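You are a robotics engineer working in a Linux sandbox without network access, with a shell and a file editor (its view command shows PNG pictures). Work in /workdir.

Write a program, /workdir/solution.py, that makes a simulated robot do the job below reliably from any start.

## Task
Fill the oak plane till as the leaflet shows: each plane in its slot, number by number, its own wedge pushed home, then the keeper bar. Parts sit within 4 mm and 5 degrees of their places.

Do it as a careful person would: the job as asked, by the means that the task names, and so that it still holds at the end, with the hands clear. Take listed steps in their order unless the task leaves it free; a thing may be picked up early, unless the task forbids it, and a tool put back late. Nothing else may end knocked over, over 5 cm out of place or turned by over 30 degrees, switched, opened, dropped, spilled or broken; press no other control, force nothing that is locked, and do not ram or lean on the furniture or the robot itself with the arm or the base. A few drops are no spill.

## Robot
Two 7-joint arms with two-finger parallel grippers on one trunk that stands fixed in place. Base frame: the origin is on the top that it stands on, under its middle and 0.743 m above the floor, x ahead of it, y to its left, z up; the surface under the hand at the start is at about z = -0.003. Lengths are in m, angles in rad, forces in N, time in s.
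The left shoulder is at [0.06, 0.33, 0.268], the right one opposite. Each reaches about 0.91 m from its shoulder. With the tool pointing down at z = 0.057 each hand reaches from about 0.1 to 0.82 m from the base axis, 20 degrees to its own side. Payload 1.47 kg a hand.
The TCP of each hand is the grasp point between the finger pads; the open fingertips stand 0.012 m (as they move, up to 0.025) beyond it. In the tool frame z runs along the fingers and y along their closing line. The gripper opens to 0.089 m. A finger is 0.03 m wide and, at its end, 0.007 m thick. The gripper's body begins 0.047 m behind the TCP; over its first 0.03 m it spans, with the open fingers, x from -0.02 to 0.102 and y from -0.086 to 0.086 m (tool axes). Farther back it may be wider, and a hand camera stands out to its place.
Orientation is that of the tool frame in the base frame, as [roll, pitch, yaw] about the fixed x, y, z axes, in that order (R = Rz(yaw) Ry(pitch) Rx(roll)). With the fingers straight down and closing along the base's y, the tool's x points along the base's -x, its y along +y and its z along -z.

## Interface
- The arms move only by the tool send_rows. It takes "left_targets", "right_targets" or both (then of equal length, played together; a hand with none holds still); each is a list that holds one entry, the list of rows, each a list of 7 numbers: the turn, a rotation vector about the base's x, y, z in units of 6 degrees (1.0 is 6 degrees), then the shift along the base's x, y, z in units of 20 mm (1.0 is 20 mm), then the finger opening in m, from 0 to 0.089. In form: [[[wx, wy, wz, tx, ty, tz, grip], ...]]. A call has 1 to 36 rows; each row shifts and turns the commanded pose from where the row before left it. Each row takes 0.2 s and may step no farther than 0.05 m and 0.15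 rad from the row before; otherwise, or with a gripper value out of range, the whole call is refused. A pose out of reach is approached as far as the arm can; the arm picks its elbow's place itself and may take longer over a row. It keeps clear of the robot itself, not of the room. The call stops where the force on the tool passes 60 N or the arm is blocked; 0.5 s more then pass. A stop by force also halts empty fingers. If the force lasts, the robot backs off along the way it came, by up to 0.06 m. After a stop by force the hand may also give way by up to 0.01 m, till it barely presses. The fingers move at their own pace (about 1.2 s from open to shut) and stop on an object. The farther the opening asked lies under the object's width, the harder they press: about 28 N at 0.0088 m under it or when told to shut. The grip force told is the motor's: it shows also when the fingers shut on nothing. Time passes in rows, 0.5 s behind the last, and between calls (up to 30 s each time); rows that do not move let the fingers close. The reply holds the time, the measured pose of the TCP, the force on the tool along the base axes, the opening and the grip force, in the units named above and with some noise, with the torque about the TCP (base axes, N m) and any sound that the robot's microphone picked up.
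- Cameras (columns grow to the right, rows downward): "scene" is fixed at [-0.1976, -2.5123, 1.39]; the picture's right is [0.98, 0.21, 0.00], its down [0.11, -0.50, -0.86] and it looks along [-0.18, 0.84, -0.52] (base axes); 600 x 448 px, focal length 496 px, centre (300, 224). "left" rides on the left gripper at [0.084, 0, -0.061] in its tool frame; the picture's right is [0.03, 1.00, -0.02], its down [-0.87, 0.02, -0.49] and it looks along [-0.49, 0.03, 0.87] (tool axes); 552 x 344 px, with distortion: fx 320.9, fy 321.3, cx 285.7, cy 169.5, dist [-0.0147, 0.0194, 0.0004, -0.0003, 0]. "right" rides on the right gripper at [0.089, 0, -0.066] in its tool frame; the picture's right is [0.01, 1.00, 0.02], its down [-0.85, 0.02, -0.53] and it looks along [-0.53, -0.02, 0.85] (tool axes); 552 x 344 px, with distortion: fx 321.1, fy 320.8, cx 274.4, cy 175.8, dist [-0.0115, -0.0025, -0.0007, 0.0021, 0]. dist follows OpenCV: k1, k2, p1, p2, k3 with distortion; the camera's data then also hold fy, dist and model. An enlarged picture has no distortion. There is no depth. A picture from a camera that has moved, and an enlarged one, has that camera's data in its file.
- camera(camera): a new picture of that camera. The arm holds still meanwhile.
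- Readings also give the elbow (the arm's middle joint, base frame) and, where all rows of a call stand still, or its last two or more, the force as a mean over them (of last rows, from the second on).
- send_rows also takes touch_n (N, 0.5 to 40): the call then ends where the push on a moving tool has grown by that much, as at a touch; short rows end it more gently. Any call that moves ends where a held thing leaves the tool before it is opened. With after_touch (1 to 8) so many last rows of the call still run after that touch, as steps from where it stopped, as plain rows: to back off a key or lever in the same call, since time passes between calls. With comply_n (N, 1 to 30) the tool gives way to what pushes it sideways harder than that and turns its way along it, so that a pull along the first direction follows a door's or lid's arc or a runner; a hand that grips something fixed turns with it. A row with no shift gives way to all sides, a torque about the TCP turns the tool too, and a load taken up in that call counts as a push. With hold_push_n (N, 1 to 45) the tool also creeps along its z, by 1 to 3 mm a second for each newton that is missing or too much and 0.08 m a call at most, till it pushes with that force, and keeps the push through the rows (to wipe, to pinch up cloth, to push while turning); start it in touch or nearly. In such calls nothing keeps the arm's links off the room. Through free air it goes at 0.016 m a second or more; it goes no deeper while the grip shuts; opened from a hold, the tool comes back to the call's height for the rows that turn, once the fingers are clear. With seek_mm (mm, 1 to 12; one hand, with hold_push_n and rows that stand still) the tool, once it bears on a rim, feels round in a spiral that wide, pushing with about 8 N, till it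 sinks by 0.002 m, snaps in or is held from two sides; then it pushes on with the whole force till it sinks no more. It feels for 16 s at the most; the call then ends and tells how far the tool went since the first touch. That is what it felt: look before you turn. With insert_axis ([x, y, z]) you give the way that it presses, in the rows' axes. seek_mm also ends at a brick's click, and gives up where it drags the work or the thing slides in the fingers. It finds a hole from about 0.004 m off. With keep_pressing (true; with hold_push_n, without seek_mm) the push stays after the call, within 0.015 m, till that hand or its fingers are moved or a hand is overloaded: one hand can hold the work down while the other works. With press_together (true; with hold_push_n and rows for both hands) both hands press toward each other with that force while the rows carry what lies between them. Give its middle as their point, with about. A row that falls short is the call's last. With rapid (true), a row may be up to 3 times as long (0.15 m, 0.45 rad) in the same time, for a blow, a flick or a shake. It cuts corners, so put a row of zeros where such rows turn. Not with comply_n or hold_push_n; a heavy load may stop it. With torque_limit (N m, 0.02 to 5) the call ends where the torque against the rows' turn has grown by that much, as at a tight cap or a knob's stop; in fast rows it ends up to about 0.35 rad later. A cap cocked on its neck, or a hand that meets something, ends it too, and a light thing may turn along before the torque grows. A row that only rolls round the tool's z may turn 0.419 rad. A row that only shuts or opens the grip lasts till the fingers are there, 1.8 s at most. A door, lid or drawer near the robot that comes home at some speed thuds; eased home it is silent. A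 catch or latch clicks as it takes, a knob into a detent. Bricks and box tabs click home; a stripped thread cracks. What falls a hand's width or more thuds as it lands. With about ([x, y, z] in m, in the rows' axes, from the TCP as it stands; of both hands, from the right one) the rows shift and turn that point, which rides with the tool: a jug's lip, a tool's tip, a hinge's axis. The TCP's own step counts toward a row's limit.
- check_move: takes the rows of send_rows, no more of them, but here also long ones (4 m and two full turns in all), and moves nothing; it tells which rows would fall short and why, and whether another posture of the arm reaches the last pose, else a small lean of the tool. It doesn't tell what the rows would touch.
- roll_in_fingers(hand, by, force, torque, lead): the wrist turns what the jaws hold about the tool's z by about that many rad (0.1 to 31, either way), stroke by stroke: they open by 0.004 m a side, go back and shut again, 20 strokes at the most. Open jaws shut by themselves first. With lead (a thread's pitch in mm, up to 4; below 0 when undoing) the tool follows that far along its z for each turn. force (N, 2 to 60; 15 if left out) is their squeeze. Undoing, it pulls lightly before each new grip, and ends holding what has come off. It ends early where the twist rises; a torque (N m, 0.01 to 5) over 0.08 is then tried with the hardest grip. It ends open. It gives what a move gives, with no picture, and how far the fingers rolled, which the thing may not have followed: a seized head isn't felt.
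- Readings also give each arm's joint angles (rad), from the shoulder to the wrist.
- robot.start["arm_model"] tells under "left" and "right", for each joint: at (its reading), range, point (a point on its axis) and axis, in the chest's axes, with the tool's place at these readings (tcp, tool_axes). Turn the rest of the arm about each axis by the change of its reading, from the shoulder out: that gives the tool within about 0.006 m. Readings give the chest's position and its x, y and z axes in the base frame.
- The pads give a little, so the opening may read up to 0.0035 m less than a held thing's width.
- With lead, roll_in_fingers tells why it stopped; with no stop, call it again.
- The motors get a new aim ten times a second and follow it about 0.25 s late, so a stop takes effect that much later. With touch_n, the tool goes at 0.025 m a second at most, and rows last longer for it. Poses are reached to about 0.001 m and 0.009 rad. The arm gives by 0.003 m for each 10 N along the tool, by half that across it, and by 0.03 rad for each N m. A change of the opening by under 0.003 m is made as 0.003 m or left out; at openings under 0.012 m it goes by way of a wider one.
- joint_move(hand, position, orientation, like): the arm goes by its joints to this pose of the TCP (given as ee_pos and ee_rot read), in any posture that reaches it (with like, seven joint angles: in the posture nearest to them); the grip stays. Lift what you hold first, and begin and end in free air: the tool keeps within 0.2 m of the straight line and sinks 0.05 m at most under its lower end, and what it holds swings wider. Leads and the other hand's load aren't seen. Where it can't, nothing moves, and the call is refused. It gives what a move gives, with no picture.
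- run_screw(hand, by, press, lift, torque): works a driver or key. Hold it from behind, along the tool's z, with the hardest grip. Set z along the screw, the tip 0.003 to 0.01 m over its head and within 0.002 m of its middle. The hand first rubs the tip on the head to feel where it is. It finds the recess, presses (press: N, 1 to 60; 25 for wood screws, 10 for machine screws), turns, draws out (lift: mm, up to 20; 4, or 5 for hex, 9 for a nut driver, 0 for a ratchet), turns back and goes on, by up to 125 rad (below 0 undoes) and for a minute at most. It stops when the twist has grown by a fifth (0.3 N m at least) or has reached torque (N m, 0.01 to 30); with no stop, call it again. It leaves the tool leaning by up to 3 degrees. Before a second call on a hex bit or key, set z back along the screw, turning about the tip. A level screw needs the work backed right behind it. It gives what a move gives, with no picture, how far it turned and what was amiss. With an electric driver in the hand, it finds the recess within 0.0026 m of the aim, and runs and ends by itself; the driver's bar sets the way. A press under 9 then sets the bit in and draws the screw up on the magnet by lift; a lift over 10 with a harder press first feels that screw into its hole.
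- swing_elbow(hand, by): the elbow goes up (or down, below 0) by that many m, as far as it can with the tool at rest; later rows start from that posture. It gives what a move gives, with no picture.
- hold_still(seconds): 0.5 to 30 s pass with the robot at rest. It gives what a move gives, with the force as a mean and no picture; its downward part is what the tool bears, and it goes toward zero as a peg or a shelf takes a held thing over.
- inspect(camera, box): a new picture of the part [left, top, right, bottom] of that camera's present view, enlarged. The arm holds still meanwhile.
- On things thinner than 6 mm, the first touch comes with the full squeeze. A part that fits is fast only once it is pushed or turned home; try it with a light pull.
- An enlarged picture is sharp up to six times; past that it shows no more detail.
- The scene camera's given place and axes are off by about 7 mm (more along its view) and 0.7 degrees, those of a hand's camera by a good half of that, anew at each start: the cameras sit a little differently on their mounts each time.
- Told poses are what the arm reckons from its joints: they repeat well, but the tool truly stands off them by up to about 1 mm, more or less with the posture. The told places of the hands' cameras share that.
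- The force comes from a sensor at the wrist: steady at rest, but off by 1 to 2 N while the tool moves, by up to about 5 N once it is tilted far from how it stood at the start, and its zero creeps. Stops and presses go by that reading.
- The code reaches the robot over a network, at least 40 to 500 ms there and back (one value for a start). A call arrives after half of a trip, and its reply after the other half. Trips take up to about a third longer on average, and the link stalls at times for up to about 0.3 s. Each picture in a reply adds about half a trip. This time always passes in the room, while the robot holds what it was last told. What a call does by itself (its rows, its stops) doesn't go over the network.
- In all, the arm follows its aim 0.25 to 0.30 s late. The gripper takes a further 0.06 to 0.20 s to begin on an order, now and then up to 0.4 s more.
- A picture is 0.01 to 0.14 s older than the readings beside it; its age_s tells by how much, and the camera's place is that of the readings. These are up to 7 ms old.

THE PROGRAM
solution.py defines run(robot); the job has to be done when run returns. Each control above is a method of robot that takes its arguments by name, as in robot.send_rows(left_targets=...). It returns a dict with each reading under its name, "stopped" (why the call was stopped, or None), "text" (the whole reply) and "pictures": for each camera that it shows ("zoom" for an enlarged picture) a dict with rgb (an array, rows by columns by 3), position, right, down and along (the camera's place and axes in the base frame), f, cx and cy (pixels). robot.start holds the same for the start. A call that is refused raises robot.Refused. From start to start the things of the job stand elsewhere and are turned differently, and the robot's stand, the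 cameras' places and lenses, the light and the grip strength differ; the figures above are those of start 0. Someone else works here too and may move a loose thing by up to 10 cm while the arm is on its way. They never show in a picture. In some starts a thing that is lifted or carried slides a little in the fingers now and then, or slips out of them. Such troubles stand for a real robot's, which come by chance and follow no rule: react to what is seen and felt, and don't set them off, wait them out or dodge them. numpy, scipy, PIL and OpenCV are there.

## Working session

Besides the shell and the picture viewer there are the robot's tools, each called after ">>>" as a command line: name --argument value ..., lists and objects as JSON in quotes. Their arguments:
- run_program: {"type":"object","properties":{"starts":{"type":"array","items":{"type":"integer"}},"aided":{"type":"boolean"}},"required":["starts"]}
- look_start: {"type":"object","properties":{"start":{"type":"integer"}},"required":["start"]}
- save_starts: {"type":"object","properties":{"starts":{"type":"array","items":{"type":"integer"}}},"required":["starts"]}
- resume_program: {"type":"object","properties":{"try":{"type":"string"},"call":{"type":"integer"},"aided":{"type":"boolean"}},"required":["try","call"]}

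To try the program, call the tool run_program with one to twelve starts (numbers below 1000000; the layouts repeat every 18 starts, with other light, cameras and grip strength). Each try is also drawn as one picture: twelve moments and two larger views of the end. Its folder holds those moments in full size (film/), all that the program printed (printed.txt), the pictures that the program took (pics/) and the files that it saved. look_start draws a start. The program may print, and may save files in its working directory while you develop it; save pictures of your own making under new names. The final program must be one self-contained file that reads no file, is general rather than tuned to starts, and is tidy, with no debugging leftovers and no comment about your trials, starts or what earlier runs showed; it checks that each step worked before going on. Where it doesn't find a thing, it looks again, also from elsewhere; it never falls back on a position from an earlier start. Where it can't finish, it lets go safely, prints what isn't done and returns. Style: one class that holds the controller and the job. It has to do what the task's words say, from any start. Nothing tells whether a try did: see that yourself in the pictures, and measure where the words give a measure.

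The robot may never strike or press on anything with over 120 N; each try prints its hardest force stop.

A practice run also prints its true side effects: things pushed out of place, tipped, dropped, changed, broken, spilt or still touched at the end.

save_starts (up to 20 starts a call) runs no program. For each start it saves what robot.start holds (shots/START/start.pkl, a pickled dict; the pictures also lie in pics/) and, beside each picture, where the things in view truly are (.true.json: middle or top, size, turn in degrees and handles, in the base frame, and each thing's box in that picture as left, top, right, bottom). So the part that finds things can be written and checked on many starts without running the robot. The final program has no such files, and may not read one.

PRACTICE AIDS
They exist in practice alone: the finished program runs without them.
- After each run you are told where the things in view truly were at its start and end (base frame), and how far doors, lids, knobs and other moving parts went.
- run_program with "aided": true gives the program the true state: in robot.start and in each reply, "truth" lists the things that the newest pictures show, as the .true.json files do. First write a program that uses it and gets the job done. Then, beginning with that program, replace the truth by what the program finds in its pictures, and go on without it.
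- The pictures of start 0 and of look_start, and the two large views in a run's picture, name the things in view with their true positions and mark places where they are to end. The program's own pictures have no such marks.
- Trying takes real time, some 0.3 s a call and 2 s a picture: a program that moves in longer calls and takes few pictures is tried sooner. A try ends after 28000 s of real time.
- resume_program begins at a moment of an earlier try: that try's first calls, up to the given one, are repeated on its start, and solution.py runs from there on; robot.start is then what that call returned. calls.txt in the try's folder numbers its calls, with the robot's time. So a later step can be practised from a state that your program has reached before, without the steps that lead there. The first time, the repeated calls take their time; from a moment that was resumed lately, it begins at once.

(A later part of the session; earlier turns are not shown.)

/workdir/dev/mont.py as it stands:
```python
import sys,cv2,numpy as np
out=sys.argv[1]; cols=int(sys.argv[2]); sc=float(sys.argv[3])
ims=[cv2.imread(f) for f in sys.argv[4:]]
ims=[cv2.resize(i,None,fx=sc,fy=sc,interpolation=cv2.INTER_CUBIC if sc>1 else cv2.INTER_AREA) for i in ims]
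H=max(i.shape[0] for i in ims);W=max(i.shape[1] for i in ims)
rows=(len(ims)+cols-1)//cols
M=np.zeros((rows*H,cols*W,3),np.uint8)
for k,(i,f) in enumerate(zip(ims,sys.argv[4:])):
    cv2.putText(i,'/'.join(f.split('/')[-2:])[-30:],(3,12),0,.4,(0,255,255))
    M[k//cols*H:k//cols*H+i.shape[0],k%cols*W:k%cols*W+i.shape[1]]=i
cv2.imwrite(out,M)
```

View /workdir/pics/all_right.png

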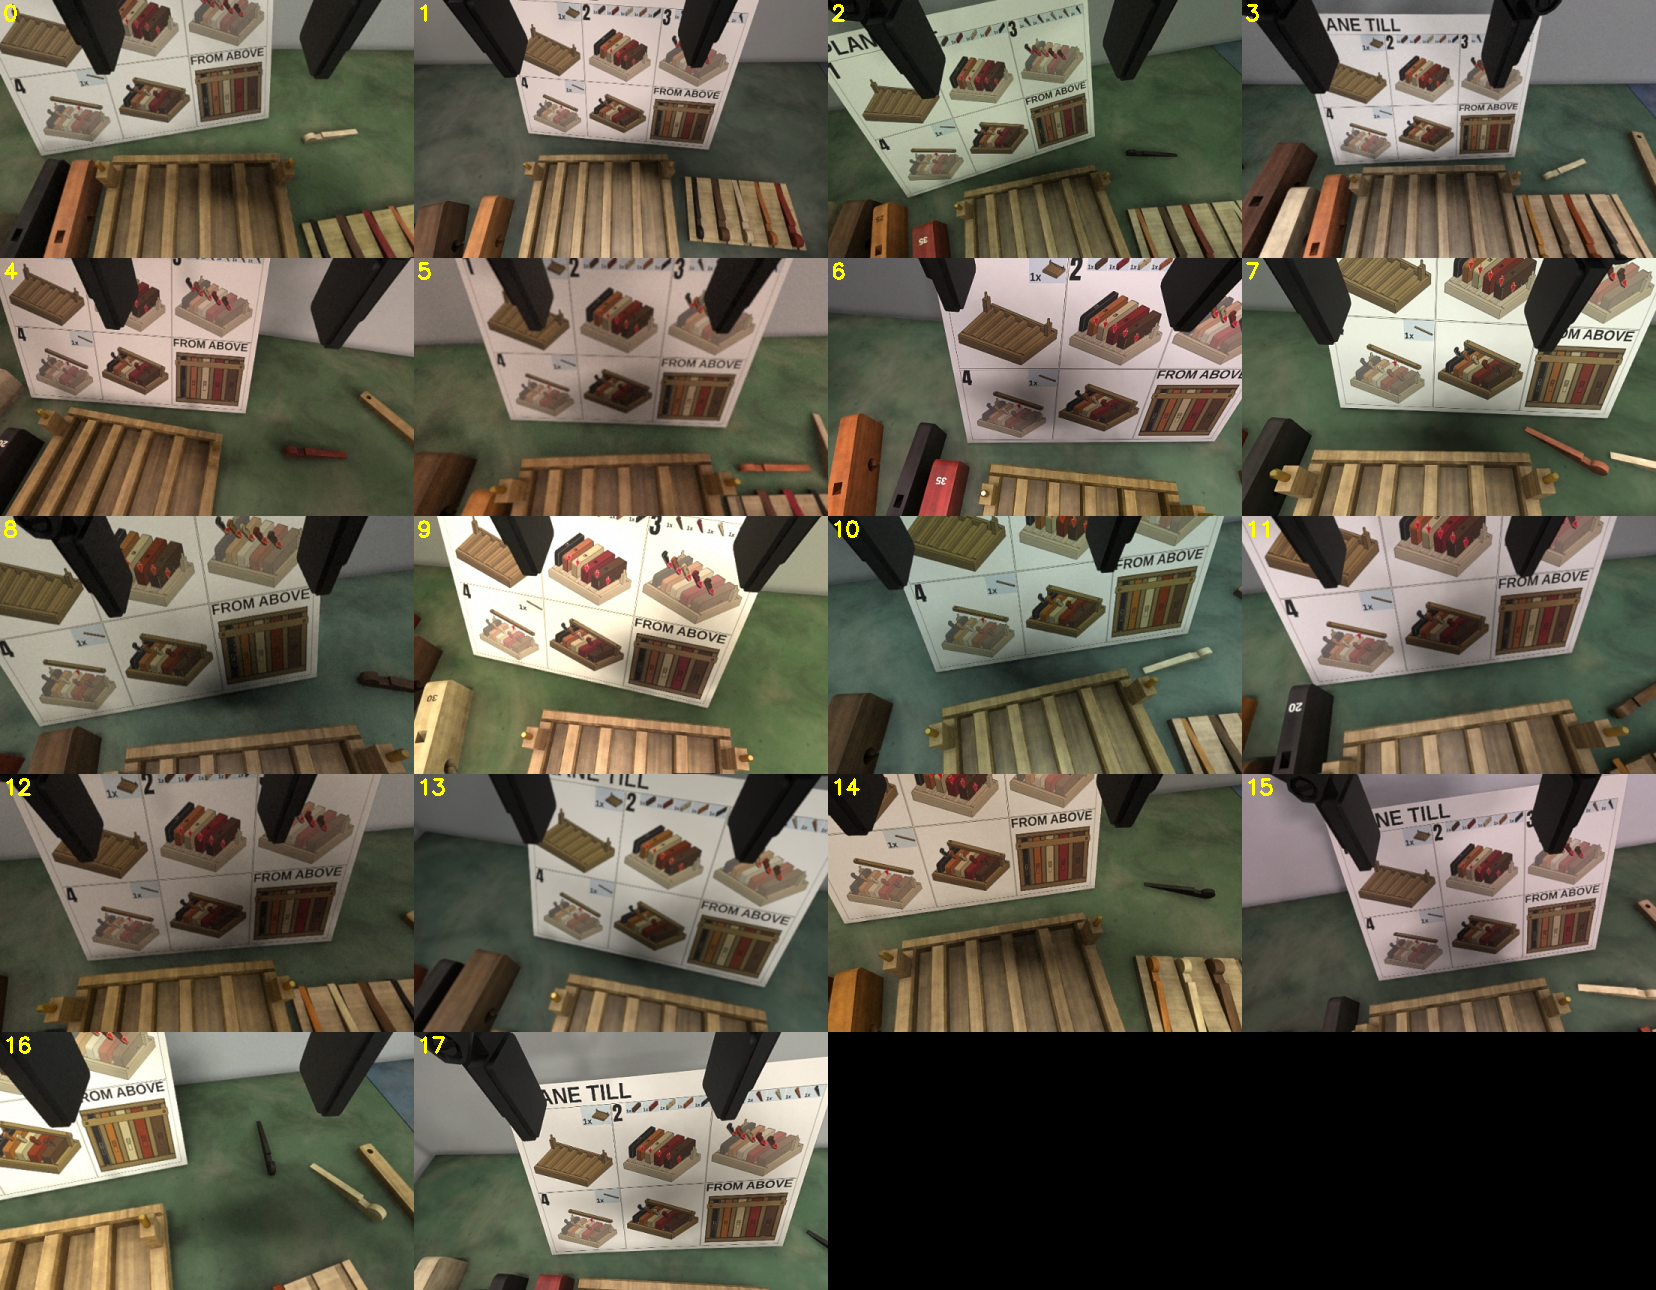

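View /workdir/pics/all_left.png

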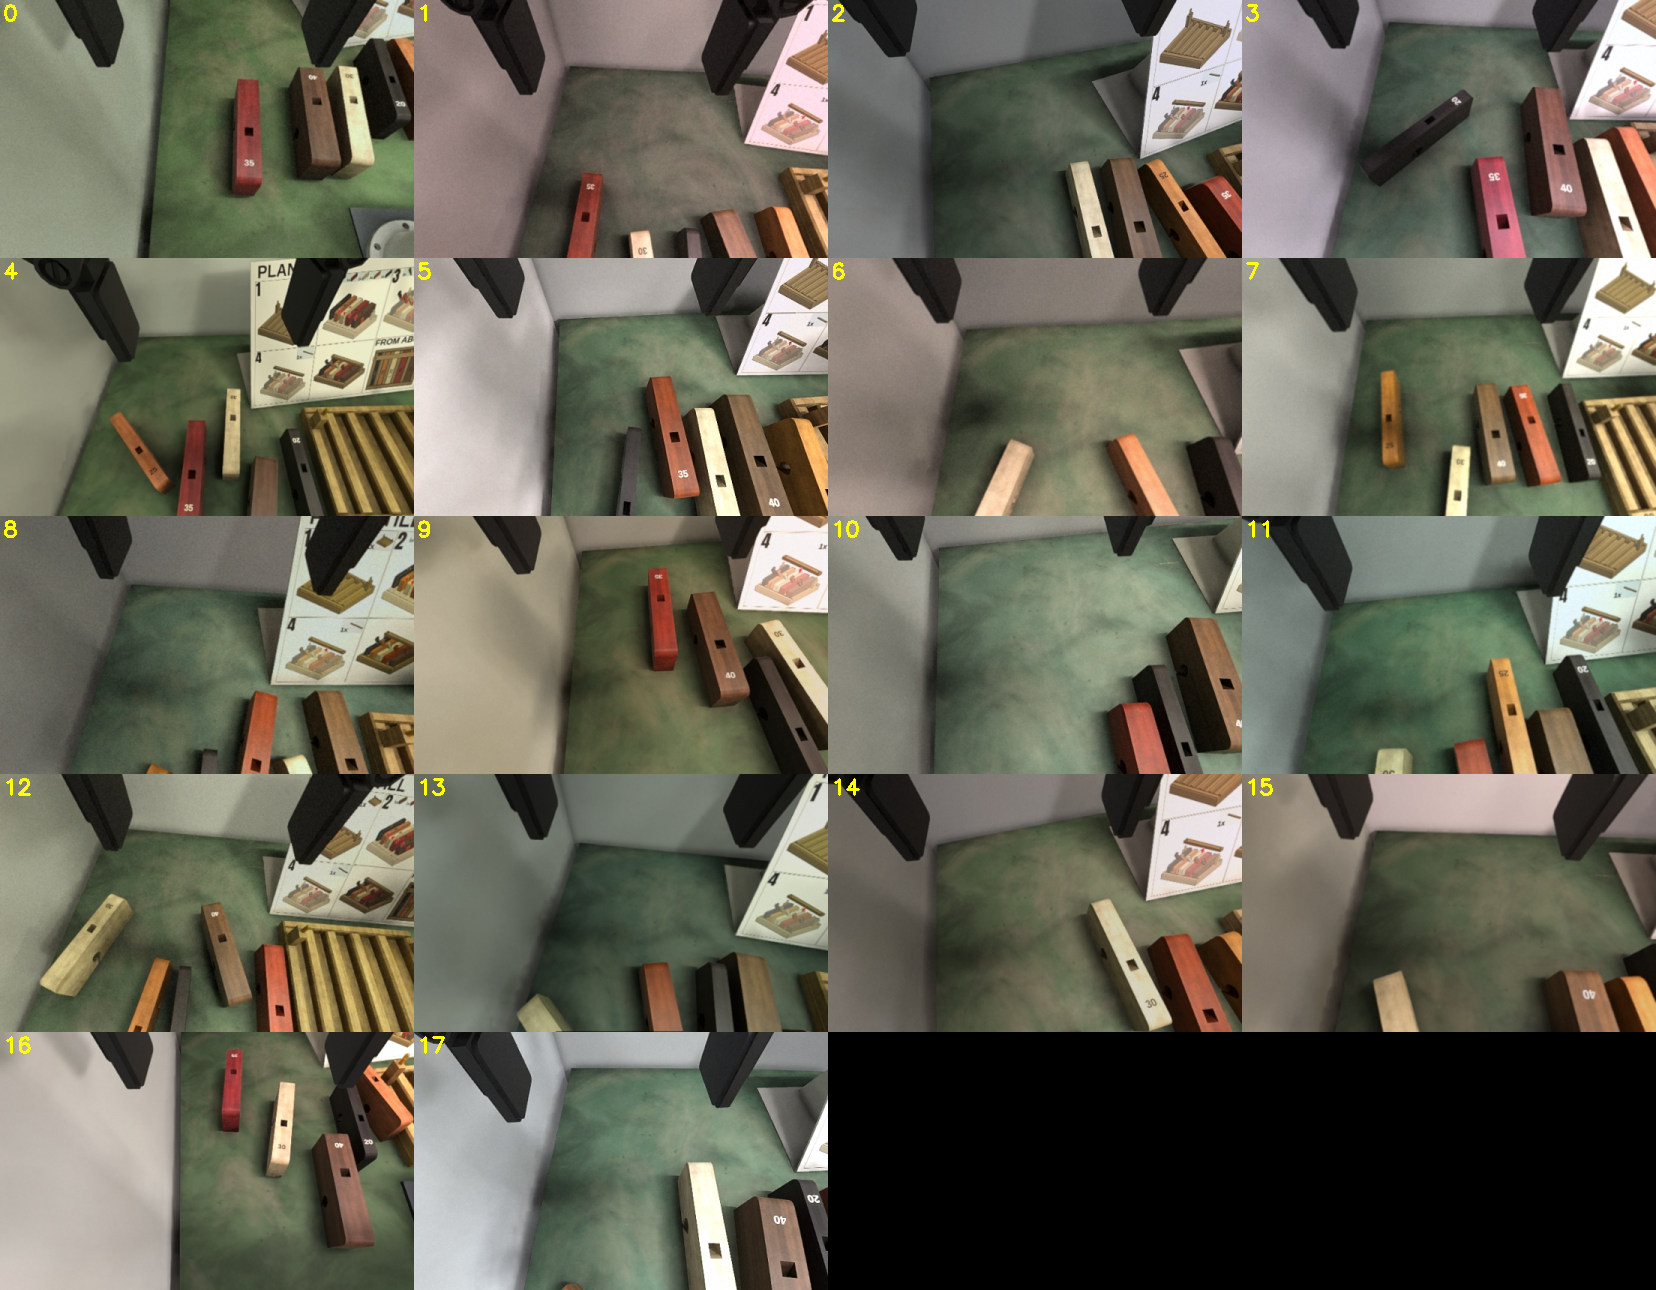

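View /workdir/pics/all_scene.png

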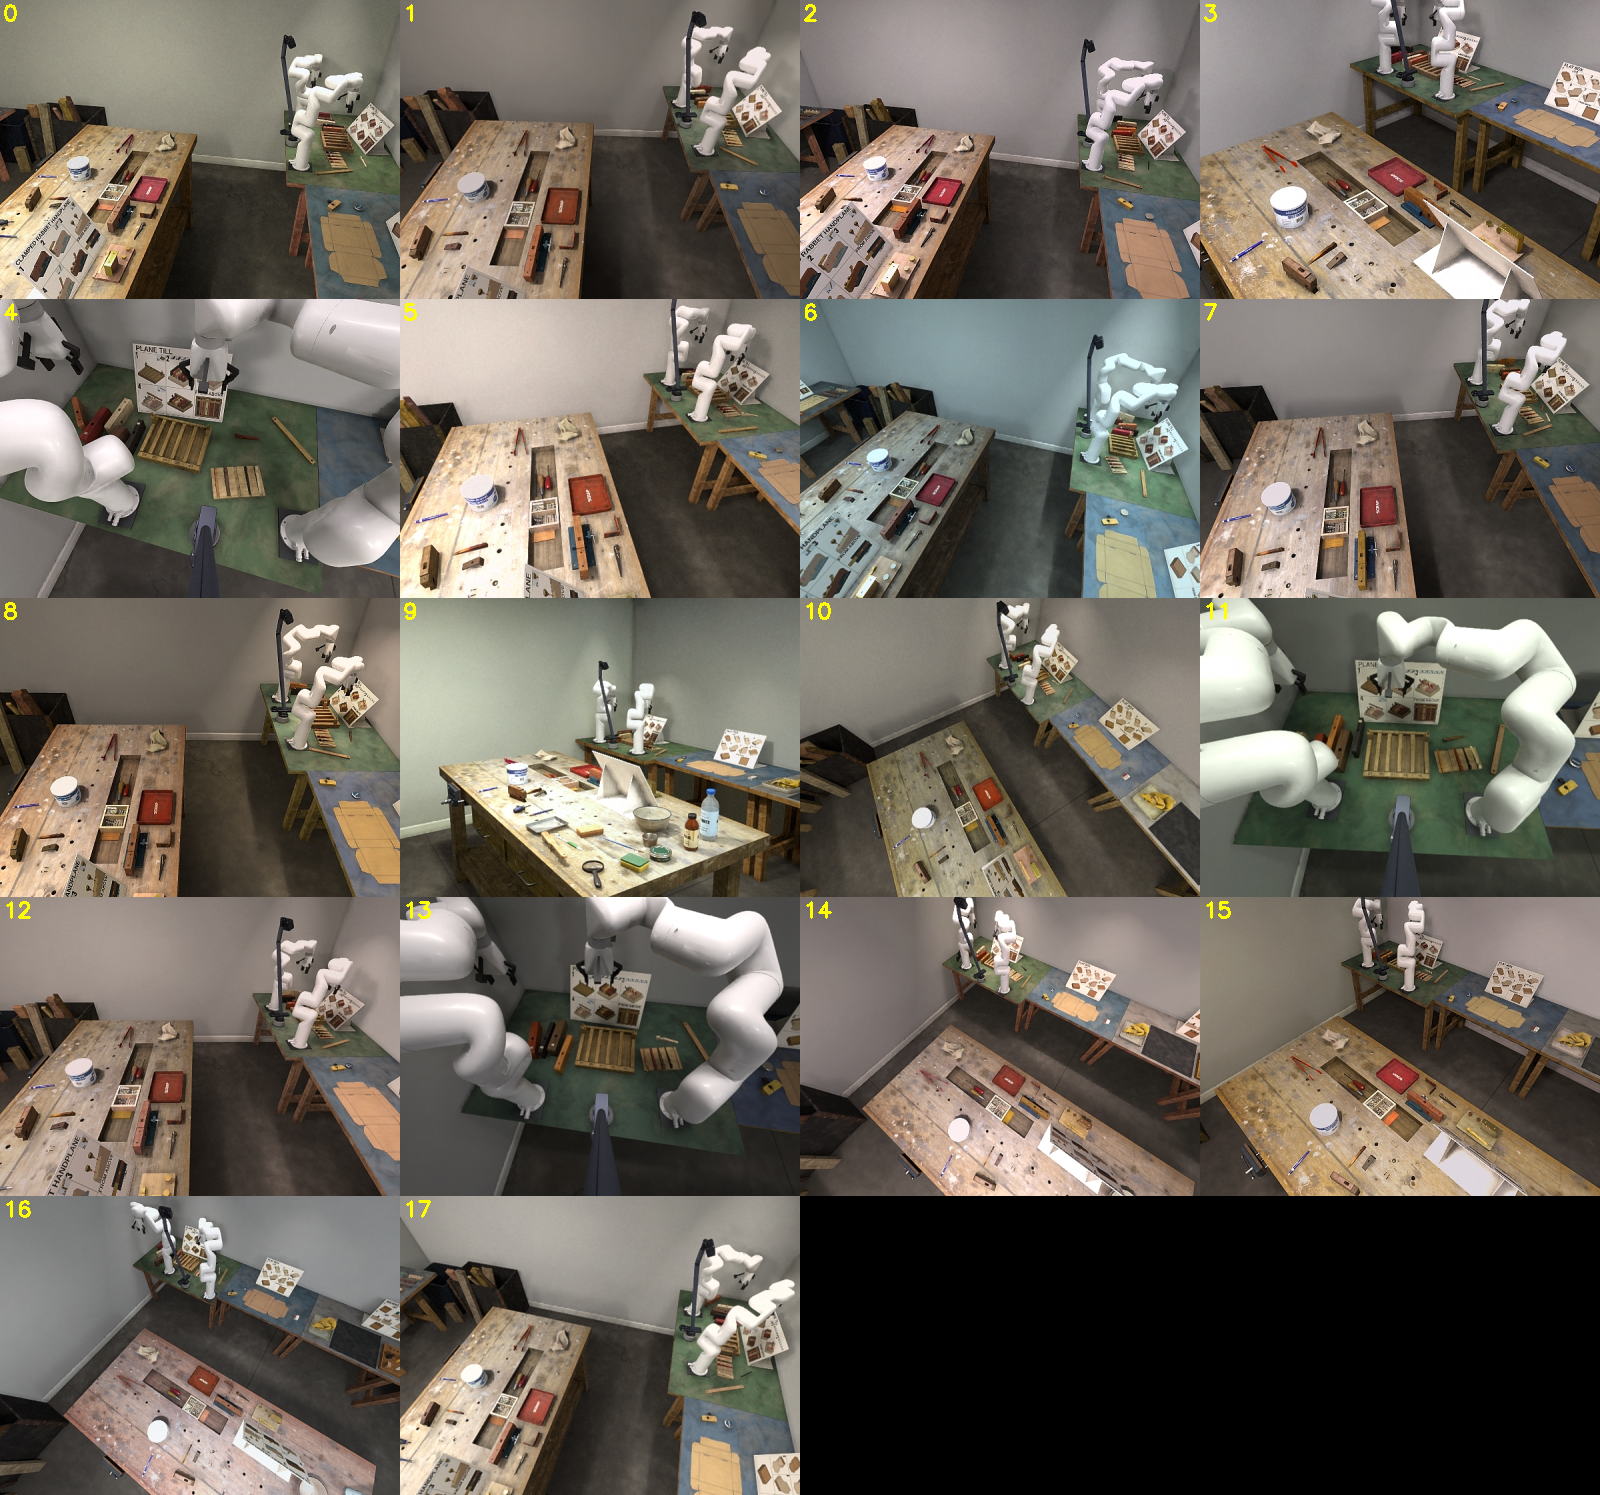

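>>> save_starts --starts '[18,19,20,21,22,23,24,25,26,27,28,29,30,31,32,33,34,35,36,54]'

```text
shots/18: start.pkl, pics/000_scene.true.json, pics/000_right.true.json, pics/000_left.true.json
shots/19: start.pkl, pics/000_scene.true.json, pics/000_right.true.json, pics/000_left.true.json
shots/20: start.pkl, pics/000_scene.true.json, pics/000_right.true.json, pics/000_left.true.json
shots/21: start.pkl, pics/000_scene.true.json, pics/000_right.true.json, pics/000_left.true.json
shots/22: start.pkl, pics/000_scene.true.json, pics/000_right.true.json, pics/000_left.true.json
shots/23: start.pkl, pics/000_scene.true.json, pics/000_right.true.json, pics/000_left.true.json
shots/24: start.pkl, pics/000_scene.true.json, pics/000_right.true.json, pics/000_left.true.json
shots/25: start.pkl, pics/000_scene.true.json, pics/000_right.true.json, pics/000_left.true.json
shots/26: start.pkl, pics/000_scene.true.json, pics/000_right.true.json, pics/000_left.true.json
shots/27: start.pkl, pics/000_scene.true.json, pics/000_right.true.json, pics/000_left.true.json
shots/28: start.pkl, pics/000_scene.true.json, pics/000_right.true.json, pics/000_left.true.json
shots/29: start.pkl, pics/000_scene.true.json, pics/000_right.true.json, pics/000_left.true.json
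shots/30: start.pkl, pics/000_scene.true.json, pics/000_right.true.json, pics/000_left.true.json
shots/31: start.pkl, pics/000_scene.true.json, pics/000_right.true.json, pics/000_left.true.json
shots/32: start.pkl, pics/000_scene.true.json, pics/000_right.true.json, pics/000_left.true.json
shots/33: start.pkl, pics/000_scene.true.json, pics/000_right.true.json, pics/000_left.true.json
shots/34: start.pkl, pics/000_scene.true.json, pics/000_right.true.json, pics/000_left.true.json
shots/35: start.pkl, pics/000_scene.true.json, pics/000_right.true.json, pics/000_left.true.json
shots/36: start.pkl, pics/000_scene.true.json, pics/000_right.true.json, pics/000_left.true.json
shots/54: start.pkl, pics/000_scene.true.json, pics/000_right.true.json, pics/000_left.true.json
```

```bash
cd /workdir && cat > dev/stat.py <<'E'
import json,pickle,sys,os,numpy as np
from scipy.spatial.transform import Rotation as Rot
np.set_printoptions(precision=3,suppress=True,linewidth=200)
C=[]
for s in sorted(map(int,os.listdir('shots'))):
    st=pickle.load(open(f'shots/{s}/start.pkl','rb'))
    T={}
    for c in('scene','left','right'):
        for o in json.load(open(f'shots/{s}/pics/000_{c}.true.json'))['things']: T[o['name']]=o
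    for h in('left','right'):
        R=Rot.from_euler('xyz',st[h+'_ee_rot']).as_matrix();p=st['pictures'][h]
        c=R.T@(p['position']-st[h+'_ee_pos']);a=R.T@p['along']
        C.append([*c,np.degrees(np.arctan2(-a[0],a[2])),a[1],p['f'],p['cx'],p['cy'],*p['rgb'].shape[:2],*st[h+'_ee_pos']])
    t=T['oak plane till']
    print(s,t['centre'],t['size'][0],t['yaw'],'leaf',T['leaflet']['centre'][:2],T['leaflet']['yaw'],'blk',T['black plane']['centre'][:2],[ (n,o['tilt']) for n,o in T.items() if o['tilt']>0 or not any(k in n for k in('plane','wedge','keeper','leaflet'))])
C=np.array(C)
for k in(0,1): print(C[k::2].min(0),'\n',C[k::2].max(0))
E
mv dev/stat.py dev/stats.py; python3 dev/stats.py
```

```text
0 [0.351, 0.079, 0.051] 0.272 -88.0 leaf [0.61, 0.17] -78.0 blk [0.351, 0.301] []
1 [0.34, 0.072, 0.046] 0.265 -94.0 leaf [0.588, 0.021] -100.0 blk [0.257, 0.421] []
2 [0.321, 0.072, 0.051] 0.258 -84.0 leaf [0.564, 0.154] -76.0 blk [0.209, 0.568] []
3 [0.334, 0.042, 0.06] 0.298 -92.0 leaf [0.583, 0.051] -91.0 blk [0.44, 0.542] []
4 [0.344, 0.184, 0.048] 0.269 -95.0 leaf [0.596, 0.209] -89.0 blk [0.321, 0.365] []
5 [0.309, 0.007, 0.059] 0.3 -87.0 leaf [0.596, 0.011] -91.0 blk [0.275, 0.498] []
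6 [0.316, -0.083, 0.05] 0.269 -89.0 leaf [0.579, -0.095] -83.0 blk [0.378, 0.154] []
7 [0.35, 0.086, 0.044] 0.269 -90.0 leaf [0.63, 0.008] -91.0 blk [0.403, 0.266] []
8 [0.324, 0.02, 0.053] 0.276 -89.0 leaf [0.599, 0.112] -85.0 blk [0.261, 0.422] []
9 [0.329, 0.022, 0.047] 0.274 -90.0 leaf [0.6, 0.098] -98.0 blk [0.312, 0.333] []
10 [0.362, 0.005, 0.05] 0.257 -84.0 leaf [0.629, -0.034] -87.0 blk [0.322, 0.33] []
11 [0.287, 0.046, 0.054] 0.295 -87.0 leaf [0.583, 0.061] -87.0 blk [0.358, 0.244] []
12 [0.324, 0.125, 0.053] 0.288 -92.0 leaf [0.571, 0.066] -92.0 blk [0.236, 0.474] []
13 [0.335, -0.014, 0.053] 0.299 -95.0 leaf [0.612, -0.004] -97.0 blk [0.366, 0.308] []
14 [0.347, 0.051, 0.05] 0.269 -84.0 leaf [0.611, 0.108] -84.0 blk [0.119, 0.545] []
15 [0.328, 0.02, 0.052] 0.294 -85.0 leaf [0.596, -0.023] -86.0 blk [0.347, 0.22] []
16 [0.31, 0.24, 0.052] 0.294 -83.0 leaf [0.593, 0.301] -80.0 blk [0.26, 0.484] []
17 [0.289, 0.002, 0.049] 0.288 -96.0 leaf [0.558, -0.015] -92.0 blk [0.337, 0.261] []
18 [0.351, 0.079, 0.051] 0.272 -88.0 leaf [0.61, 0.17] -78.0 blk [0.351, 0.301] []
19 [0.34, 0.072, 0.046] 0.265 -94.0 leaf [0.588, 0.021] -100.0 blk [0.257, 0.421] []
20 [0.321, 0.072, 0.051] 0.258 -84.0 leaf [0.564, 0.154] -76.0 blk [0.209, 0.568] []
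21 [0.334, 0.042, 0.06] 0.298 -92.0 leaf [0.583, 0.051] -91.0 blk [0.44, 0.542] []
22 [0.344, 0.184, 0.048] 0.269 -95.0 leaf [0.596, 0.209] -89.0 blk [0.321, 0.365] []
23 [0.309, 0.006, 0.059] 0.3 -87.0 leaf [0.596, 0.011] -91.0 blk [0.275, 0.498] []
24 [0.316, -0.083, 0.05] 0.269 -89.0 leaf [0.579, -0.095] -83.0 blk [0.378, 0.154] []
25 [0.35, 0.086, 0.044] 0.269 -90.0 leaf [0.63, 0.008] -91.0 blk [0.403, 0.266] []
26 [0.324, 0.02, 0.053] 0.276 -89.0 leaf [0.599, 0.113] -85.0 blk [0.261, 0.422] []
27 [0.329, 0.022, 0.047] 0.274 -90.0 leaf [0.6, 0.098] -98.0 blk [0.312, 0.333] []
28 [0.362, 0.005, 0.05] 0.257 -84.0 leaf [0.629, -0.034] -87.0 blk [0.322, 0.33] []
29 [0.287, 0.046, 0.054] 0.295 -87.0 leaf [0.583, 0.061] -87.0 blk [0.358, 0.244] []
30 [0.324, 0.125, 0.053] 0.288 -92.0 leaf [0.571, 0.066] -92.0 blk [0.236, 0.474] []
31 [0.335, -0.014, 0.053] 0.299 -95.0 leaf [0.612, -0.004] -97.0 blk [0.366, 0.309] []
32 [0.347, 0.051, 0.05] 0.269 -84.0 leaf [0.611, 0.108] -84.0 blk [0.119, 0.545] []
33 [0.328, 0.02, 0.052] 0.294 -85.0 leaf [0.596, -0.022] -86.0 blk [0.347, 0.22] []
34 [0.31, 0.24, 0.052] 0.294 -83.0 leaf [0.593, 0.301] -80.0 blk [0.26, 0.484] []
35 [0.289, 0.002, 0.049] 0.288 -96.0 leaf [0.558, -0.015] -92.0 blk [0.337, 0.261] []
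36 [0.351, 0.079, 0.051] 0.272 -88.0 leaf [0.61, 0.17] -78.0 blk [0.351, 0.301] []
54 [0.351, 0.079, 0.051] 0.272 -88.0 leaf [0.61, 0.17] -78.0 blk [0.351, 0.301] []
[  0.082  -0.005  -0.068  26.445  -0.071 260.8   259.4   161.7   344.    552.      0.068   0.369   0.248] 
 [  0.094   0.006  -0.061  35.438   0.065 339.3   292.3   180.3   344.    552.      0.47    0.731   0.36 ]
[  0.084  -0.005  -0.068  26.352  -0.063 257.    263.    161.7   344.    552.      0.383  -0.081   0.245] 
 [  0.094   0.005  -0.062  35.858   0.056 322.8   292.6   182.3   344.    552.      0.535   0.086   0.361]
```

```bash
cd /workdir && cat > dev/base.py <<'E'
import numpy as np, cv2, pickle
from scipy.spatial.transform import Rotation as Rot
DOWN=np.diag([-1.,1.,-1.])
def rv(v): return cv2.Rodrigues(np.asarray(v,float))[0]
def Rz(a): return rv([0,0,a])
def Ry(a): return rv([0,a,0])
def Rx(a): return rv([a,0,0])
def logR(R): return Rot.from_matrix(R).as_rotvec()
def wrap(a): return (a+np.pi)%(2*np.pi)-np.pi
rad=np.radians
np.set_printoptions(precision=4,suppress=True,linewidth=200)
def split(R):
    z=R[:,2]; ax=np.cross([0,0,-1.],z); n=np.linalg.norm(ax)
    sw=ax/max(n,1e-9)*np.arctan2(n,-z[2]); M=rv(-sw)@R@DOWN
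    return sw,np.arctan2(M[1,0],M[0,0])
class B:
    def __init__(s,robot):
        s.r=robot; s.last=robot.start; s.n=0; s.model=robot.start['arm_model']; s.chest=np.array(robot.start['chest position'])
        s.grip={h:robot.start[h+'_gripper_width'] for h in('left','right')}
        s.mount={}
        for h in s.grip:
            p,R=s.pose(h); c=robot.start['pictures'][h]
            s.mount[h]=(R.T@(c['position']-p),R.T@np.array([c['right'],c['down'],c['along']]).T)
        s.truth={o['name']:o for o in robot.start.get('truth',[])}
    def pose(s,h):
        return np.array(s.last[h+'_ee_pos']),Rot.from_euler('xyz',s.last[h+'_ee_rot']).as_matrix()
    def fk(s,h,q):
        m=s.model[h]; R=np.eye(3); t=s.chest.copy(); P=[];A=[]
        for i in range(7):
            a=np.array(m['axis'][i]);c=np.array(m['point'][i]); P.append(R@c+t);A.append(R@a)
            Q=rv(a*(q[i]-m['at'][i])); t=t+R@(c-Q@c); R=R@Q
        return R@m['tcp']+t,R@np.array(m['tool_axes']).T,np.array(P),np.array(A)
    def ik(s,h,q,p,R,it=6):
        q=q.copy()
        for _ in range(it):
            pp,RR,P,A=s.fk(h,q); e=np.r_[p-pp,.3*logR(R@RR.T)]
            J=np.vstack([np.cross(A,pp-P).T,.3*A.T])
            q+=J.T@np.linalg.solve(J@J.T+1e-4*np.eye(6),e)
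        return q
    def move(s,h,p=None,R=None,g=None,step=0.04,astep=0.13,settle=0,**kw):
        p0,R0=s.pose(h)
        p=p0 if p is None else np.array(p,float); R=R0 if R is None else R
        if g is not None: s.grip[h]=g
        s0,y0=split(R0); s1,y1=split(R); dy=wrap(y1-y0)
        at=lambda t:(p0+t*(p-p0),rv(s0+t*(s1-s0))@Rz(y0+t*dy)@DOWN)
        q=np.array(s.last[h+'_joint angles'])
        for t in np.linspace(0,1,15)[1:]: q=s.ik(h,q,*at(t))
        sign=1 if h=='left' else -1
        dy+=sign*(wrap(q[6])-q[6]); q[6]=wrap(q[6])
        n=int(max(1,np.ceil(np.linalg.norm(p-p0)/step),np.ceil((abs(dy)+np.linalg.norm(s1-s0))/astep)))
        P=[at(i/n) for i in range(n+1)]
        rows=[list(logR(b[1]@a[1].T)/rad(6))+list((b[0]-a[0])/.02)+[s.grip[h]] for a,b in zip(P,P[1:])]+[[0]*6+[s.grip[h]]]*settle
        for i in range(0,len(rows),36):
            s.last=s.r.send_rows(**{h+'_targets':[[list(map(float,r)) for r in rows[i:i+36]]]},**kw)
            if s.last['stopped']: print('stopped',s.last['stopped']); break
        pp,RR=s.pose(h)
        print(h,'t',s.last['clock'],'err mm',(pp-p)*1e3,'mrad',logR(RR@R.T).round(3)*1e3,'q',s.last[h+'_joint angles'],'pred',q.round(2))
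        return s.last
    def look(s,h,target,dist,az,tilt,up=8):
        """camera heading az, tilt from vertical; target `up` degrees off the axis, away from the fingers"""
        d=Rz(rad(az))@Ry(-rad(tilt))@[0,0,-1.]
        c,Rc=s.mount[h]; pitch=np.arctan2(-Rc[0,2],Rc[2,2])
        R=Rz(rad(az))@Ry(pitch-rad(up)-rad(tilt))@DOWN
        return s.move(h,np.array(target)-d*dist-R@c,R)
    def shot(s,h,name,box=None):
        r=s.r.camera(camera=h) if box is None else s.r.inspect(camera=h,box=[int(v) for v in box])
        pic=r['pictures'][h if box is None else 'zoom']
        s.truth.update({o['name']:o for o in r.get('truth',[])})
        pickle.dump(dict(pic=pic,hand=h,pose=s.pose(h),truth=dict(s.truth),last={k:v for k,v in s.last.items() if k not in('pictures','text')}),open(name+'.pkl','wb'))
        cv2.imwrite(name+'.png',pic['rgb'][::-1,::-1,::-1])
        return r
    def zoom(s,h,name,target,half):
        p,R=s.pose(h);c,Rc=s.mount[h];k=s.r.start['pictures'][h]
        X=(R@Rc).T@(np.array(target)-p-R@c); u=k['cx']+k['f']*X[0]/X[2];v=k['cy']+k['f']*X[1]/X[2];r=half*k['f']/X[2]
        return s.shot(h,name,[max(0,u-r),max(0,v-r*.62),min(552,u+r),min(344,v+r*.62)])
E
cat dev/base.py > solution.py; cat >> solution.py <<'E'
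def run(robot):
    b=B(robot); h='right'
    print(robot.check_move(right_targets=[[[0,0,15,0,0,0,0.08],[0,0,15,0,0,0,0.08],[0,0,0,30,0,0,0.08]]]))
    T=[0.351,0.079,0.04]
    for i,(d,az,t) in enumerate([(.36,0,0),(.34,0,28),(.36,-60,20),(.34,-90,35),(.36,-90,0),(.36,-150,10),(.36,-180,0),(.36,-240,15),(.33,-270,45)]):
        b.look(h,T,d,az,t); b.shot(h,'t%d'%i)
        if i in(0,3,6,8):
            for j,(x,y) in enumerate([(.27,0),(.27,.16),(.43,0),(.43,.16)]): b.zoom(h,'t%d_%d'%(i,j),[x,y,.05],.085)
    W=[0.522,-0.169,0.008]
    b.move(h,[.4,-.17,.2],Rz(rad(-90))@DOWN)
    for i,(d,az,t) in enumerate([(.22,-78,0),(.2,-40,40),(.22,-5,0),(.19,-5,60)]):
        b.look(h,W,d,az,t); b.zoom(h,'w%d'%i,W,.07 if i else .11)
    b.move(h,[.4,-.25,.2],Rz(rad(-50))@DOWN)
    K=np.array([0.292,-0.364,0.003]);u=np.array([np.cos(rad(21)),np.sin(rad(21)),0])
    for i,(d,az,t) in enumerate([(.28,-69,0),(.28,-69,40)]):
        b.look(h,K,d,az,t); b.shot(h,'k%d'%i); b.zoom(h,'k%d_0'%i,K+.11*u,.05); b.zoom(h,'k%d_1'%i,K-.11*u,.05)
    h='left'; P=[0.25,0.546,0.04]
    b.move(h,[.27,.5,.3],DOWN)
    for i,(d,az,t) in enumerate([(.25,0,0),(.25,0,40),(.25,-90,0),(.25,-180,20),(.25,-270,25)]):
        b.look(h,P,d,az,t); b.shot(h,'p%d'%i); b.zoom(h,'p%d_0'%i,P,.11);b.zoom(h,'p%d_1'%i,[.235,.547,.06],.04)
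    # the hands look at each other
    b.move(h,[.33,.42,.3],Rz(rad(-120))@DOWN)
    b.move('right',[.33,-.1,.3],Rz(rad(-90))@DOWN)
    b.move('right',[.33,-.1,.15],Rz(rad(-180))@DOWN)
    b.look('left',[.35,-.1,.22],.36,-90,70,up=0)
    b.shot('left','h0'); 
    b.move('right',None,Rz(rad(-270))@DOWN); b.shot('left','h1');b.zoom('left','h1z',[.33,-.1,.18],.1)
    b.shot('right','f0')
    for i,g in enumerate([.05,.03,0.]):
        b.move('right',g=g,settle=2); print(b.last['right_gripper_width']); b.zoom('left','h%dz'%(i+2),[.33,-.1,.18],.1);b.shot('right','f%d'%(i+1))
    b.move('right',None,Rz(rad(-180))@DOWN); b.zoom('left','h5z',[.36,-.1,.18],.1)
    b.move('right',None,Rz(rad(-90))@DOWN); b.shot('left','h6')
E
```

```text
(no output)
```

>>> run_program --starts '[0]' --aided true

```text
start 0: the program ran to its end; ended at 92 s after 96 calls; force stops 0; side effects: none; picture: runs/005_start0/film.png
truly, at the start (base frame, m): black plane middle [0.351, 0.301, 0.03], turned 174.0 degrees; black wedge middle [0.312, -0.105, 0.016], turned -171.0 degrees; orange plane middle [0.35, 0.249, 0.03], turned -179.0 degrees; orange wedge middle [0.332, -0.239, 0.016], turned -171.0 degrees; cream plane middle [0.28, 0.379, 0.03], turned -8.0 degrees; cream wedge middle [0.522, -0.169, 0.008], turned 102.0 degrees; red plane middle [0.25, 0.546, 0.03], turned 176.0 degrees; red wedge middle [0.325, -0.194, 0.016], turned -171.0 degrees; brown plane middle [0.277, 0.437, 0.03], turned -4.0 degrees; brown wedge middle [0.319, -0.15, 0.016], turned -171.0 degrees; keeper bar middle [0.292, -0.364, 0.003], turned 21.0 degrees; oak plane till middle [0.351, 0.079, 0.051], turned -88.0 degrees; leaflet middle [0.61, 0.17, 0.129], turned -78.0 degrees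; wedge rest middle [0.323, -0.194, 0.004], turned -81.0 degrees
truly, at the end (base frame, m): black plane middle [0.351, 0.301, 0.03], turned 174.0 degrees; black wedge middle [0.312, -0.105, 0.016], turned -171.0 degrees; orange plane middle [0.35, 0.249, 0.03], turned -179.0 degrees; orange wedge middle [0.332, -0.239, 0.016], turned -171.0 degrees; cream plane middle [0.28, 0.379, 0.03], turned -8.0 degrees; cream wedge middle [0.522, -0.169, 0.008], turned 102.0 degrees; red plane middle [0.25, 0.546, 0.03], turned 176.0 degrees; red wedge middle [0.325, -0.194, 0.016], turned -171.0 degrees; brown plane middle [0.277, 0.437, 0.03], turned -4.0 degrees; brown wedge middle [0.319, -0.15, 0.016], turned -171.0 degrees; keeper bar middle [0.292, -0.364, 0.003], turned 21.0 degrees; wedge rest middle [0.323, -0.194, 0.004], turned -81.0 degrees; oak plane till middle [0.351, 0.079, 0.051], turned -88.0 degrees; leaflet middle [0.61, 0.17, 0.129], turned -78.0 degrees
 -0.756, 0.232, 2.447, 0.157, 1.44, 2.281] pred [-1.01 -0.75  0.23  2.45  0.16  1.44  2.28]
left t 48.2 err mm [0.3688 0.7706 0.1168] mrad [-3. -1.  3.] q [-1.101, -0.23, 0.485, 2.313, -0.112, 1.335, 2.545] pred [-1.1  -0.24  0.49  2.32 -0.11  1.33  2.54]
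left t 50.4 err mm [ 0.1319 -0.5294 -1.044 ] mrad [ 2. -5.  1.] q [-1.121, -0.939, -0.168, 2.89, 0.202, 1.075, 1.826] pred [-1.13 -0.93 -0.16  2.88  0.2   1.08  1.82]
left t 54.5 err mm [-0.3294 -0.4688  0.3168] mrad [ 5.  1. -4.] q [-0.63, -1.037, 0.195, 2.939, -0.18, 1.051, 1.127] pred [-0.63 -1.03  0.19  2.94 -0.18  1.05  1.13]
left t 58.5 err mm [-0.0507  1.1294 -0.1196] mrad [-2.  4.  4.] q [-0.269, -0.721, -0.508, 2.632, -0.344, 1.173, -0.527] pred [-0.26 -0.73 -0.51  2.64 -0.35  1.17 -0.52]
left t 62.2 err mm [ 0.0294 -0.6988 -0.3044] mrad [-6.  1. -0.] q [0.066, -0.965, -0.681, 2.679, -0.62, 1.332, -1.782] pred [ 0.06 -0.96 -0.68  2.68 -0.62  1.33 -1.78]
left t 67.3 err mm [ 0.3 -1.2  0.4] mrad [2. 5. 4.] q [-0.414, -0.672, 0.072, 2.414, 0.042, 1.405, 0.686] pred [-0.41 -0.68  0.06  2.42  0.04  1.4   0.68]
right t 69.3 err mm [0.4 0.7 0.1] mrad [ 0. -1.  0.] q [0.737, -0.421, -0.024, 2.243, -0.01, 1.319, -0.853] pred [ 0.75 -0.42 -0.04  2.25 -0.02  1.32 -0.85]
right t 72.5 err mm [ 0.4 -1.2 -0.1] mrad [-6.  3.  0.] q [0.501, -0.281, 0.199, 2.564, 0.07, 0.86, 0.648] pred [ 0.49 -0.29  0.22  2.57  0.08  0.85  0.64]
left t 75.1 err mm [ 0.0706  0.0602 -0.2945] mrad [1. 1. 4.] q [-0.244, -0.675, 0.276, 2.402, 0.888, 1.477, 1.419] pred [-0.26 -0.68  0.29  2.4   0.9   1.49  1.41]
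right t 78.6 err mm [-0.3  0.   0. ] mrad [-2. -4. -5.] q [0.269, -0.312, 0.431, 2.571, 0.164, 0.86, 2.15] pred [ 0.29 -0.31  0.41  2.57  0.16  0.86  2.15]
right t 80.7 err mm [ 0.3  0.3 -0.5] mrad [0. 0. 0.] q [0.269, -0.309, 0.431, 2.569, 0.164, 0.859, 2.15] pred [ 0.27 -0.31  0.43  2.57  0.16  0.86  2.15]
0.0499
right t 82.5 err mm [0. 0. 0.] mrad [0. 0. 0.] q [0.269, -0.309, 0.431, 2.569, 0.164, 0.859, 2.15] pred [ 0.27 -0.31  0.43  2.57  0.16  0.86  2.15]
0.03
right t 84.6 err mm [ 0.  -0.1  0. ] mrad [0. 0. 0.] q [0.269, -0.309, 0.431, 2.569, 0.164, 0.859, 2.15] pred [ 0.27 -0.31  0.43  2.57  0.16  0.86  2.15]
0.0
right t 88.0 err mm [0.  0.1 0.5] mrad [-4. -3. -0.] q [0.478, -0.29, 0.223, 2.569, 0.079, 0.855, 0.642] pred [ 0.49 -0.29  0.21  2.57  0.08  0.85  0.64]
right t 91.4 err mm [-0.1 -0.3 -0.4] mrad [-9. -1.  3.] q [0.672, -0.278, 0.033, 2.566, 0.003, 0.859, -0.873] pred [ 0.69 -0.28  0.01  2.57  0.01  0.85 -0.87]
```

```bash
cd /workdir; R=$(ls -d runs/* | tail -1); cut -c1-420 $R/printed.txt | head -1; cut -c1-190 $R/printed.txt | tail -n +2; python3 dev/mont.py pics/m1.png 3 1 $R/h*.png $R/f?.png
```

```text
{'stopped': None, 'text': 'right hand would fall short: row 2, 3 (row 2: joint 7 at its end (1 is at the shoulder); short by 0.0 m and 1.553 rad; no clear posture reaches the last pose from here)', 'right hand would fall short': 'row 2, 3 (row 2: joint 7 at its end (1 is at the shoulder); short by 0.0 m and 1.553 rad; no clear posture reaches the last pose from here)', 'truth': [{'name': 'black plane', 'centre': [0.3
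right t 1.5 err mm [ 0.4938  0.397  -0.1418] mrad [-1.  3.  2.] q [0.682, 0.494, 0.077, 1.159, 0.25, 1.792, -2.368] pred [ 0.69  0.49  0.07  1.17  0.25  1.79 -2.37]
right t 3.6 err mm [-0.6133 -0.303   0.7713] mrad [ 4. -9.  1.] q [0.897, -0.075, 0.197, 1.981, -0.063, 1.194, -2.026] pred [ 0.91 -0.07  0.18  1.97 -0.06  1.2  -2.03]
right t 6.3 err mm [ 0.6249  0.3295 -0.2977] mrad [ 5.  5. -5.] q [0.84, 0.11, 0.162, 1.695, 0.049, 1.306, -1.101] pred [ 0.85  0.11  0.15  1.7   0.04  1.31 -1.1 ]
right t 8.3 err mm [-0.303   0.1127  0.0435] mrad [-2.  4.  4.] q [1.012, 0.562, 0.119, 1.126, -0.148, 1.637, -0.454] pred [ 1.02  0.56  0.11  1.13 -0.14  1.63 -0.45]
right t 10.5 err mm [-0.303  -0.6938 -0.1418] mrad [ 5. -7. -3.] q [0.826, -0.298, -0.056, 2.243, 0.346, 0.923, -0.97] pred [ 0.78 -0.29 -0.02  2.23  0.36  0.94 -0.98]
right t 13.4 err mm [ 0.7194  0.1519 -0.2989] mrad [ 3.  2. -1.] q [0.705, -0.12, 0.283, 2.004, -0.082, 1.04, 0.501] pred [ 0.71 -0.12  0.28  2.   -0.09  1.04  0.5 ]
right t 15.3 err mm [0.1062 0.303  0.3582] mrad [3. 1. 5.] q [0.709, -0.173, 0.469, 2.072, -0.342, 1.08, 1.314] pred [ 0.71 -0.17  0.47  2.07 -0.35  1.09  1.32]
right t 18.7 err mm [ 0.0351  0.4747 -0.419 ] mrad [-1. -3. -7.] q [0.611, 0.126, 0.408, 1.665, -0.187, 1.438, 2.103] pred [ 0.62  0.12  0.4   1.67 -0.18  1.44  2.1 ]
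right t 21.1 err mm [ 0.203   0.0195 -0.11  ] mrad [5. 5. 6.] q [0.525, -0.38, 0.099, 2.449, 0.447, 0.899, 1.936] pred [ 0.49 -0.39  0.13  2.45  0.45  0.9   1.94]
right t 27.9 err mm [-1.2 -0.2 -1.1] mrad [4. 6. 0.] q [0.817, -0.302, -0.356, 2.417, -0.117, 1.014, -1.033] pred [ 0.83 -0.3  -0.37  2.42 -0.13  1.01 -1.03]
right t 29.6 err mm [ 0.9454  0.3491 -0.0418] mrad [-3. -2.  3.] q [0.646, 0.271, -0.621, 2.066, 0.665, 1.038, -2.145] pred [ 0.66  0.27 -0.64  2.07  0.67  1.04 -2.15]
right t 32.6 err mm [-0.7419 -0.6139  0.1847] mrad [ 3. -4. -4.] q [1.03, 0.122, -0.576, 2.292, -0.325, 0.653, -1.728] pred [ 1.06  0.13 -0.61  2.29 -0.31  0.66 -1.75]
right t 35.4 err mm [-0.4361  0.1885  0.1582] mrad [3. 0. 2.] q [0.492, 0.688, -0.37, 1.365, 0.33, 1.543, -2.981] pred [ 0.48  0.69 -0.35  1.36  0.32  1.54 -2.97]
right t 38.0 err mm [-0.354  -0.0237  0.4923] mrad [-3.  2. -5.] q [0.949, -0.024, -0.583, 2.581, -1.574, 0.279, -1.196] pred [ 0.95 -0.02 -0.59  2.58 -1.59  0.27 -1.18]
right t 40.9 err mm [-0.5 -0.4  0.2] mrad [3. 3. 4.] q [1.031, -0.517, -0.731, 2.484, -0.377, 1.089, -1.723] pred [ 1.   -0.5  -0.71  2.49 -0.36  1.08 -1.73]
right t 42.9 err mm [-0.2617  0.4025 -0.4418] mrad [-4. -5. -2.] q [0.654, -0.867, -1.049, 2.534, -0.368, 1.375, -1.936] pred [ 0.66 -0.86 -1.05  2.53 -0.36  1.38 -1.94]
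right t 45.0 err mm [0.2916 0.2059 0.1011] mrad [-6.  1. -1.] q [0.639, -0.991, -0.141, 2.923, -0.419, 1.293, -1.239] pred [ 0.64 -1.   -0.15  2.93 -0.42  1.3  -1.24]
left t 47.0 err mm [-0.5 -0.8  0.2] mrad [ 1.  3. -2.] q [-1.009, -0.756, 0.232, 2.447, 0.157, 1.44, 2.281] pred [-1.01 -0.75  0.23  2.45  0.16  1.44  2.28]
left t 48.2 err mm [0.3688 0.7706 0.1168] mrad [-3. -1.  3.] q [-1.101, -0.23, 0.485, 2.313, -0.112, 1.335, 2.545] pred [-1.1  -0.24  0.49  2.32 -0.11  1.33  2.54]
left t 50.4 err mm [ 0.1319 -0.5294 -1.044 ] mrad [ 2. -5.  1.] q [-1.121, -0.939, -0.168, 2.89, 0.202, 1.075, 1.826] pred [-1.13 -0.93 -0.16  2.88  0.2   1.08  1.82]
left t 54.5 err mm [-0.3294 -0.4688  0.3168] mrad [ 5.  1. -4.] q [-0.63, -1.037, 0.195, 2.939, -0.18, 1.051, 1.127] pred [-0.63 -1.03  0.19  2.94 -0.18  1.05  1.13]
left t 58.5 err mm [-0.0507  1.1294 -0.1196] mrad [-2.  4.  4.] q [-0.269, -0.721, -0.508, 2.632, -0.344, 1.173, -0.527] pred [-0.26 -0.73 -0.51  2.64 -0.35  1.17 -0.52]
left t 62.2 err mm [ 0.0294 -0.6988 -0.3044] mrad [-6.  1. -0.] q [0.066, -0.965, -0.681, 2.679, -0.62, 1.332, -1.782] pred [ 0.06 -0.96 -0.68  2.68 -0.62  1.33 -1.78]
left t 67.3 err mm [ 0.3 -1.2  0.4] mrad [2. 5. 4.] q [-0.414, -0.672, 0.072, 2.414, 0.042, 1.405, 0.686] pred [-0.41 -0.68  0.06  2.42  0.04  1.4   0.68]
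right t 69.3 err mm [0.4 0.7 0.1] mrad [ 0. -1.  0.] q [0.737, -0.421, -0.024, 2.243, -0.01, 1.319, -0.853] pred [ 0.75 -0.42 -0.04  2.25 -0.02  1.32 -0.85]
right t 72.5 err mm [ 0.4 -1.2 -0.1] mrad [-6.  3.  0.] q [0.501, -0.281, 0.199, 2.564, 0.07, 0.86, 0.648] pred [ 0.49 -0.29  0.22  2.57  0.08  0.85  0.64]
left t 75.1 err mm [ 0.0706  0.0602 -0.2945] mrad [1. 1. 4.] q [-0.244, -0.675, 0.276, 2.402, 0.888, 1.477, 1.419] pred [-0.26 -0.68  0.29  2.4   0.9   1.49  1.41]
right t 78.6 err mm [-0.3  0.   0. ] mrad [-2. -4. -5.] q [0.269, -0.312, 0.431, 2.571, 0.164, 0.86, 2.15] pred [ 0.29 -0.31  0.41  2.57  0.16  0.86  2.15]
right t 80.7 err mm [ 0.3  0.3 -0.5] mrad [0. 0. 0.] q [0.269, -0.309, 0.431, 2.569, 0.164, 0.859, 2.15] pred [ 0.27 -0.31  0.43  2.57  0.16  0.86  2.15]
0.0499
right t 82.5 err mm [0. 0. 0.] mrad [0. 0. 0.] q [0.269, -0.309, 0.431, 2.569, 0.164, 0.859, 2.15] pred [ 0.27 -0.31  0.43  2.57  0.16  0.86  2.15]
0.03
right t 84.6 err mm [ 0.  -0.1  0. ] mrad [0. 0. 0.] q [0.269, -0.309, 0.431, 2.569, 0.164, 0.859, 2.15] pred [ 0.27 -0.31  0.43  2.57  0.16  0.86  2.15]
0.0
right t 88.0 err mm [0.  0.1 0.5] mrad [-4. -3. -0.] q [0.478, -0.29, 0.223, 2.569, 0.079, 0.855, 0.642] pred [ 0.49 -0.29  0.21  2.57  0.08  0.85  0.64]
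right t 91.4 err mm [-0.1 -0.3 -0.4] mrad [-9. -1.  3.] q [0.672, -0.278, 0.033, 2.566, 0.003, 0.859, -0.873] pred [ 0.69 -0.28  0.01  2.57  0.01  0.85 -0.87]
```

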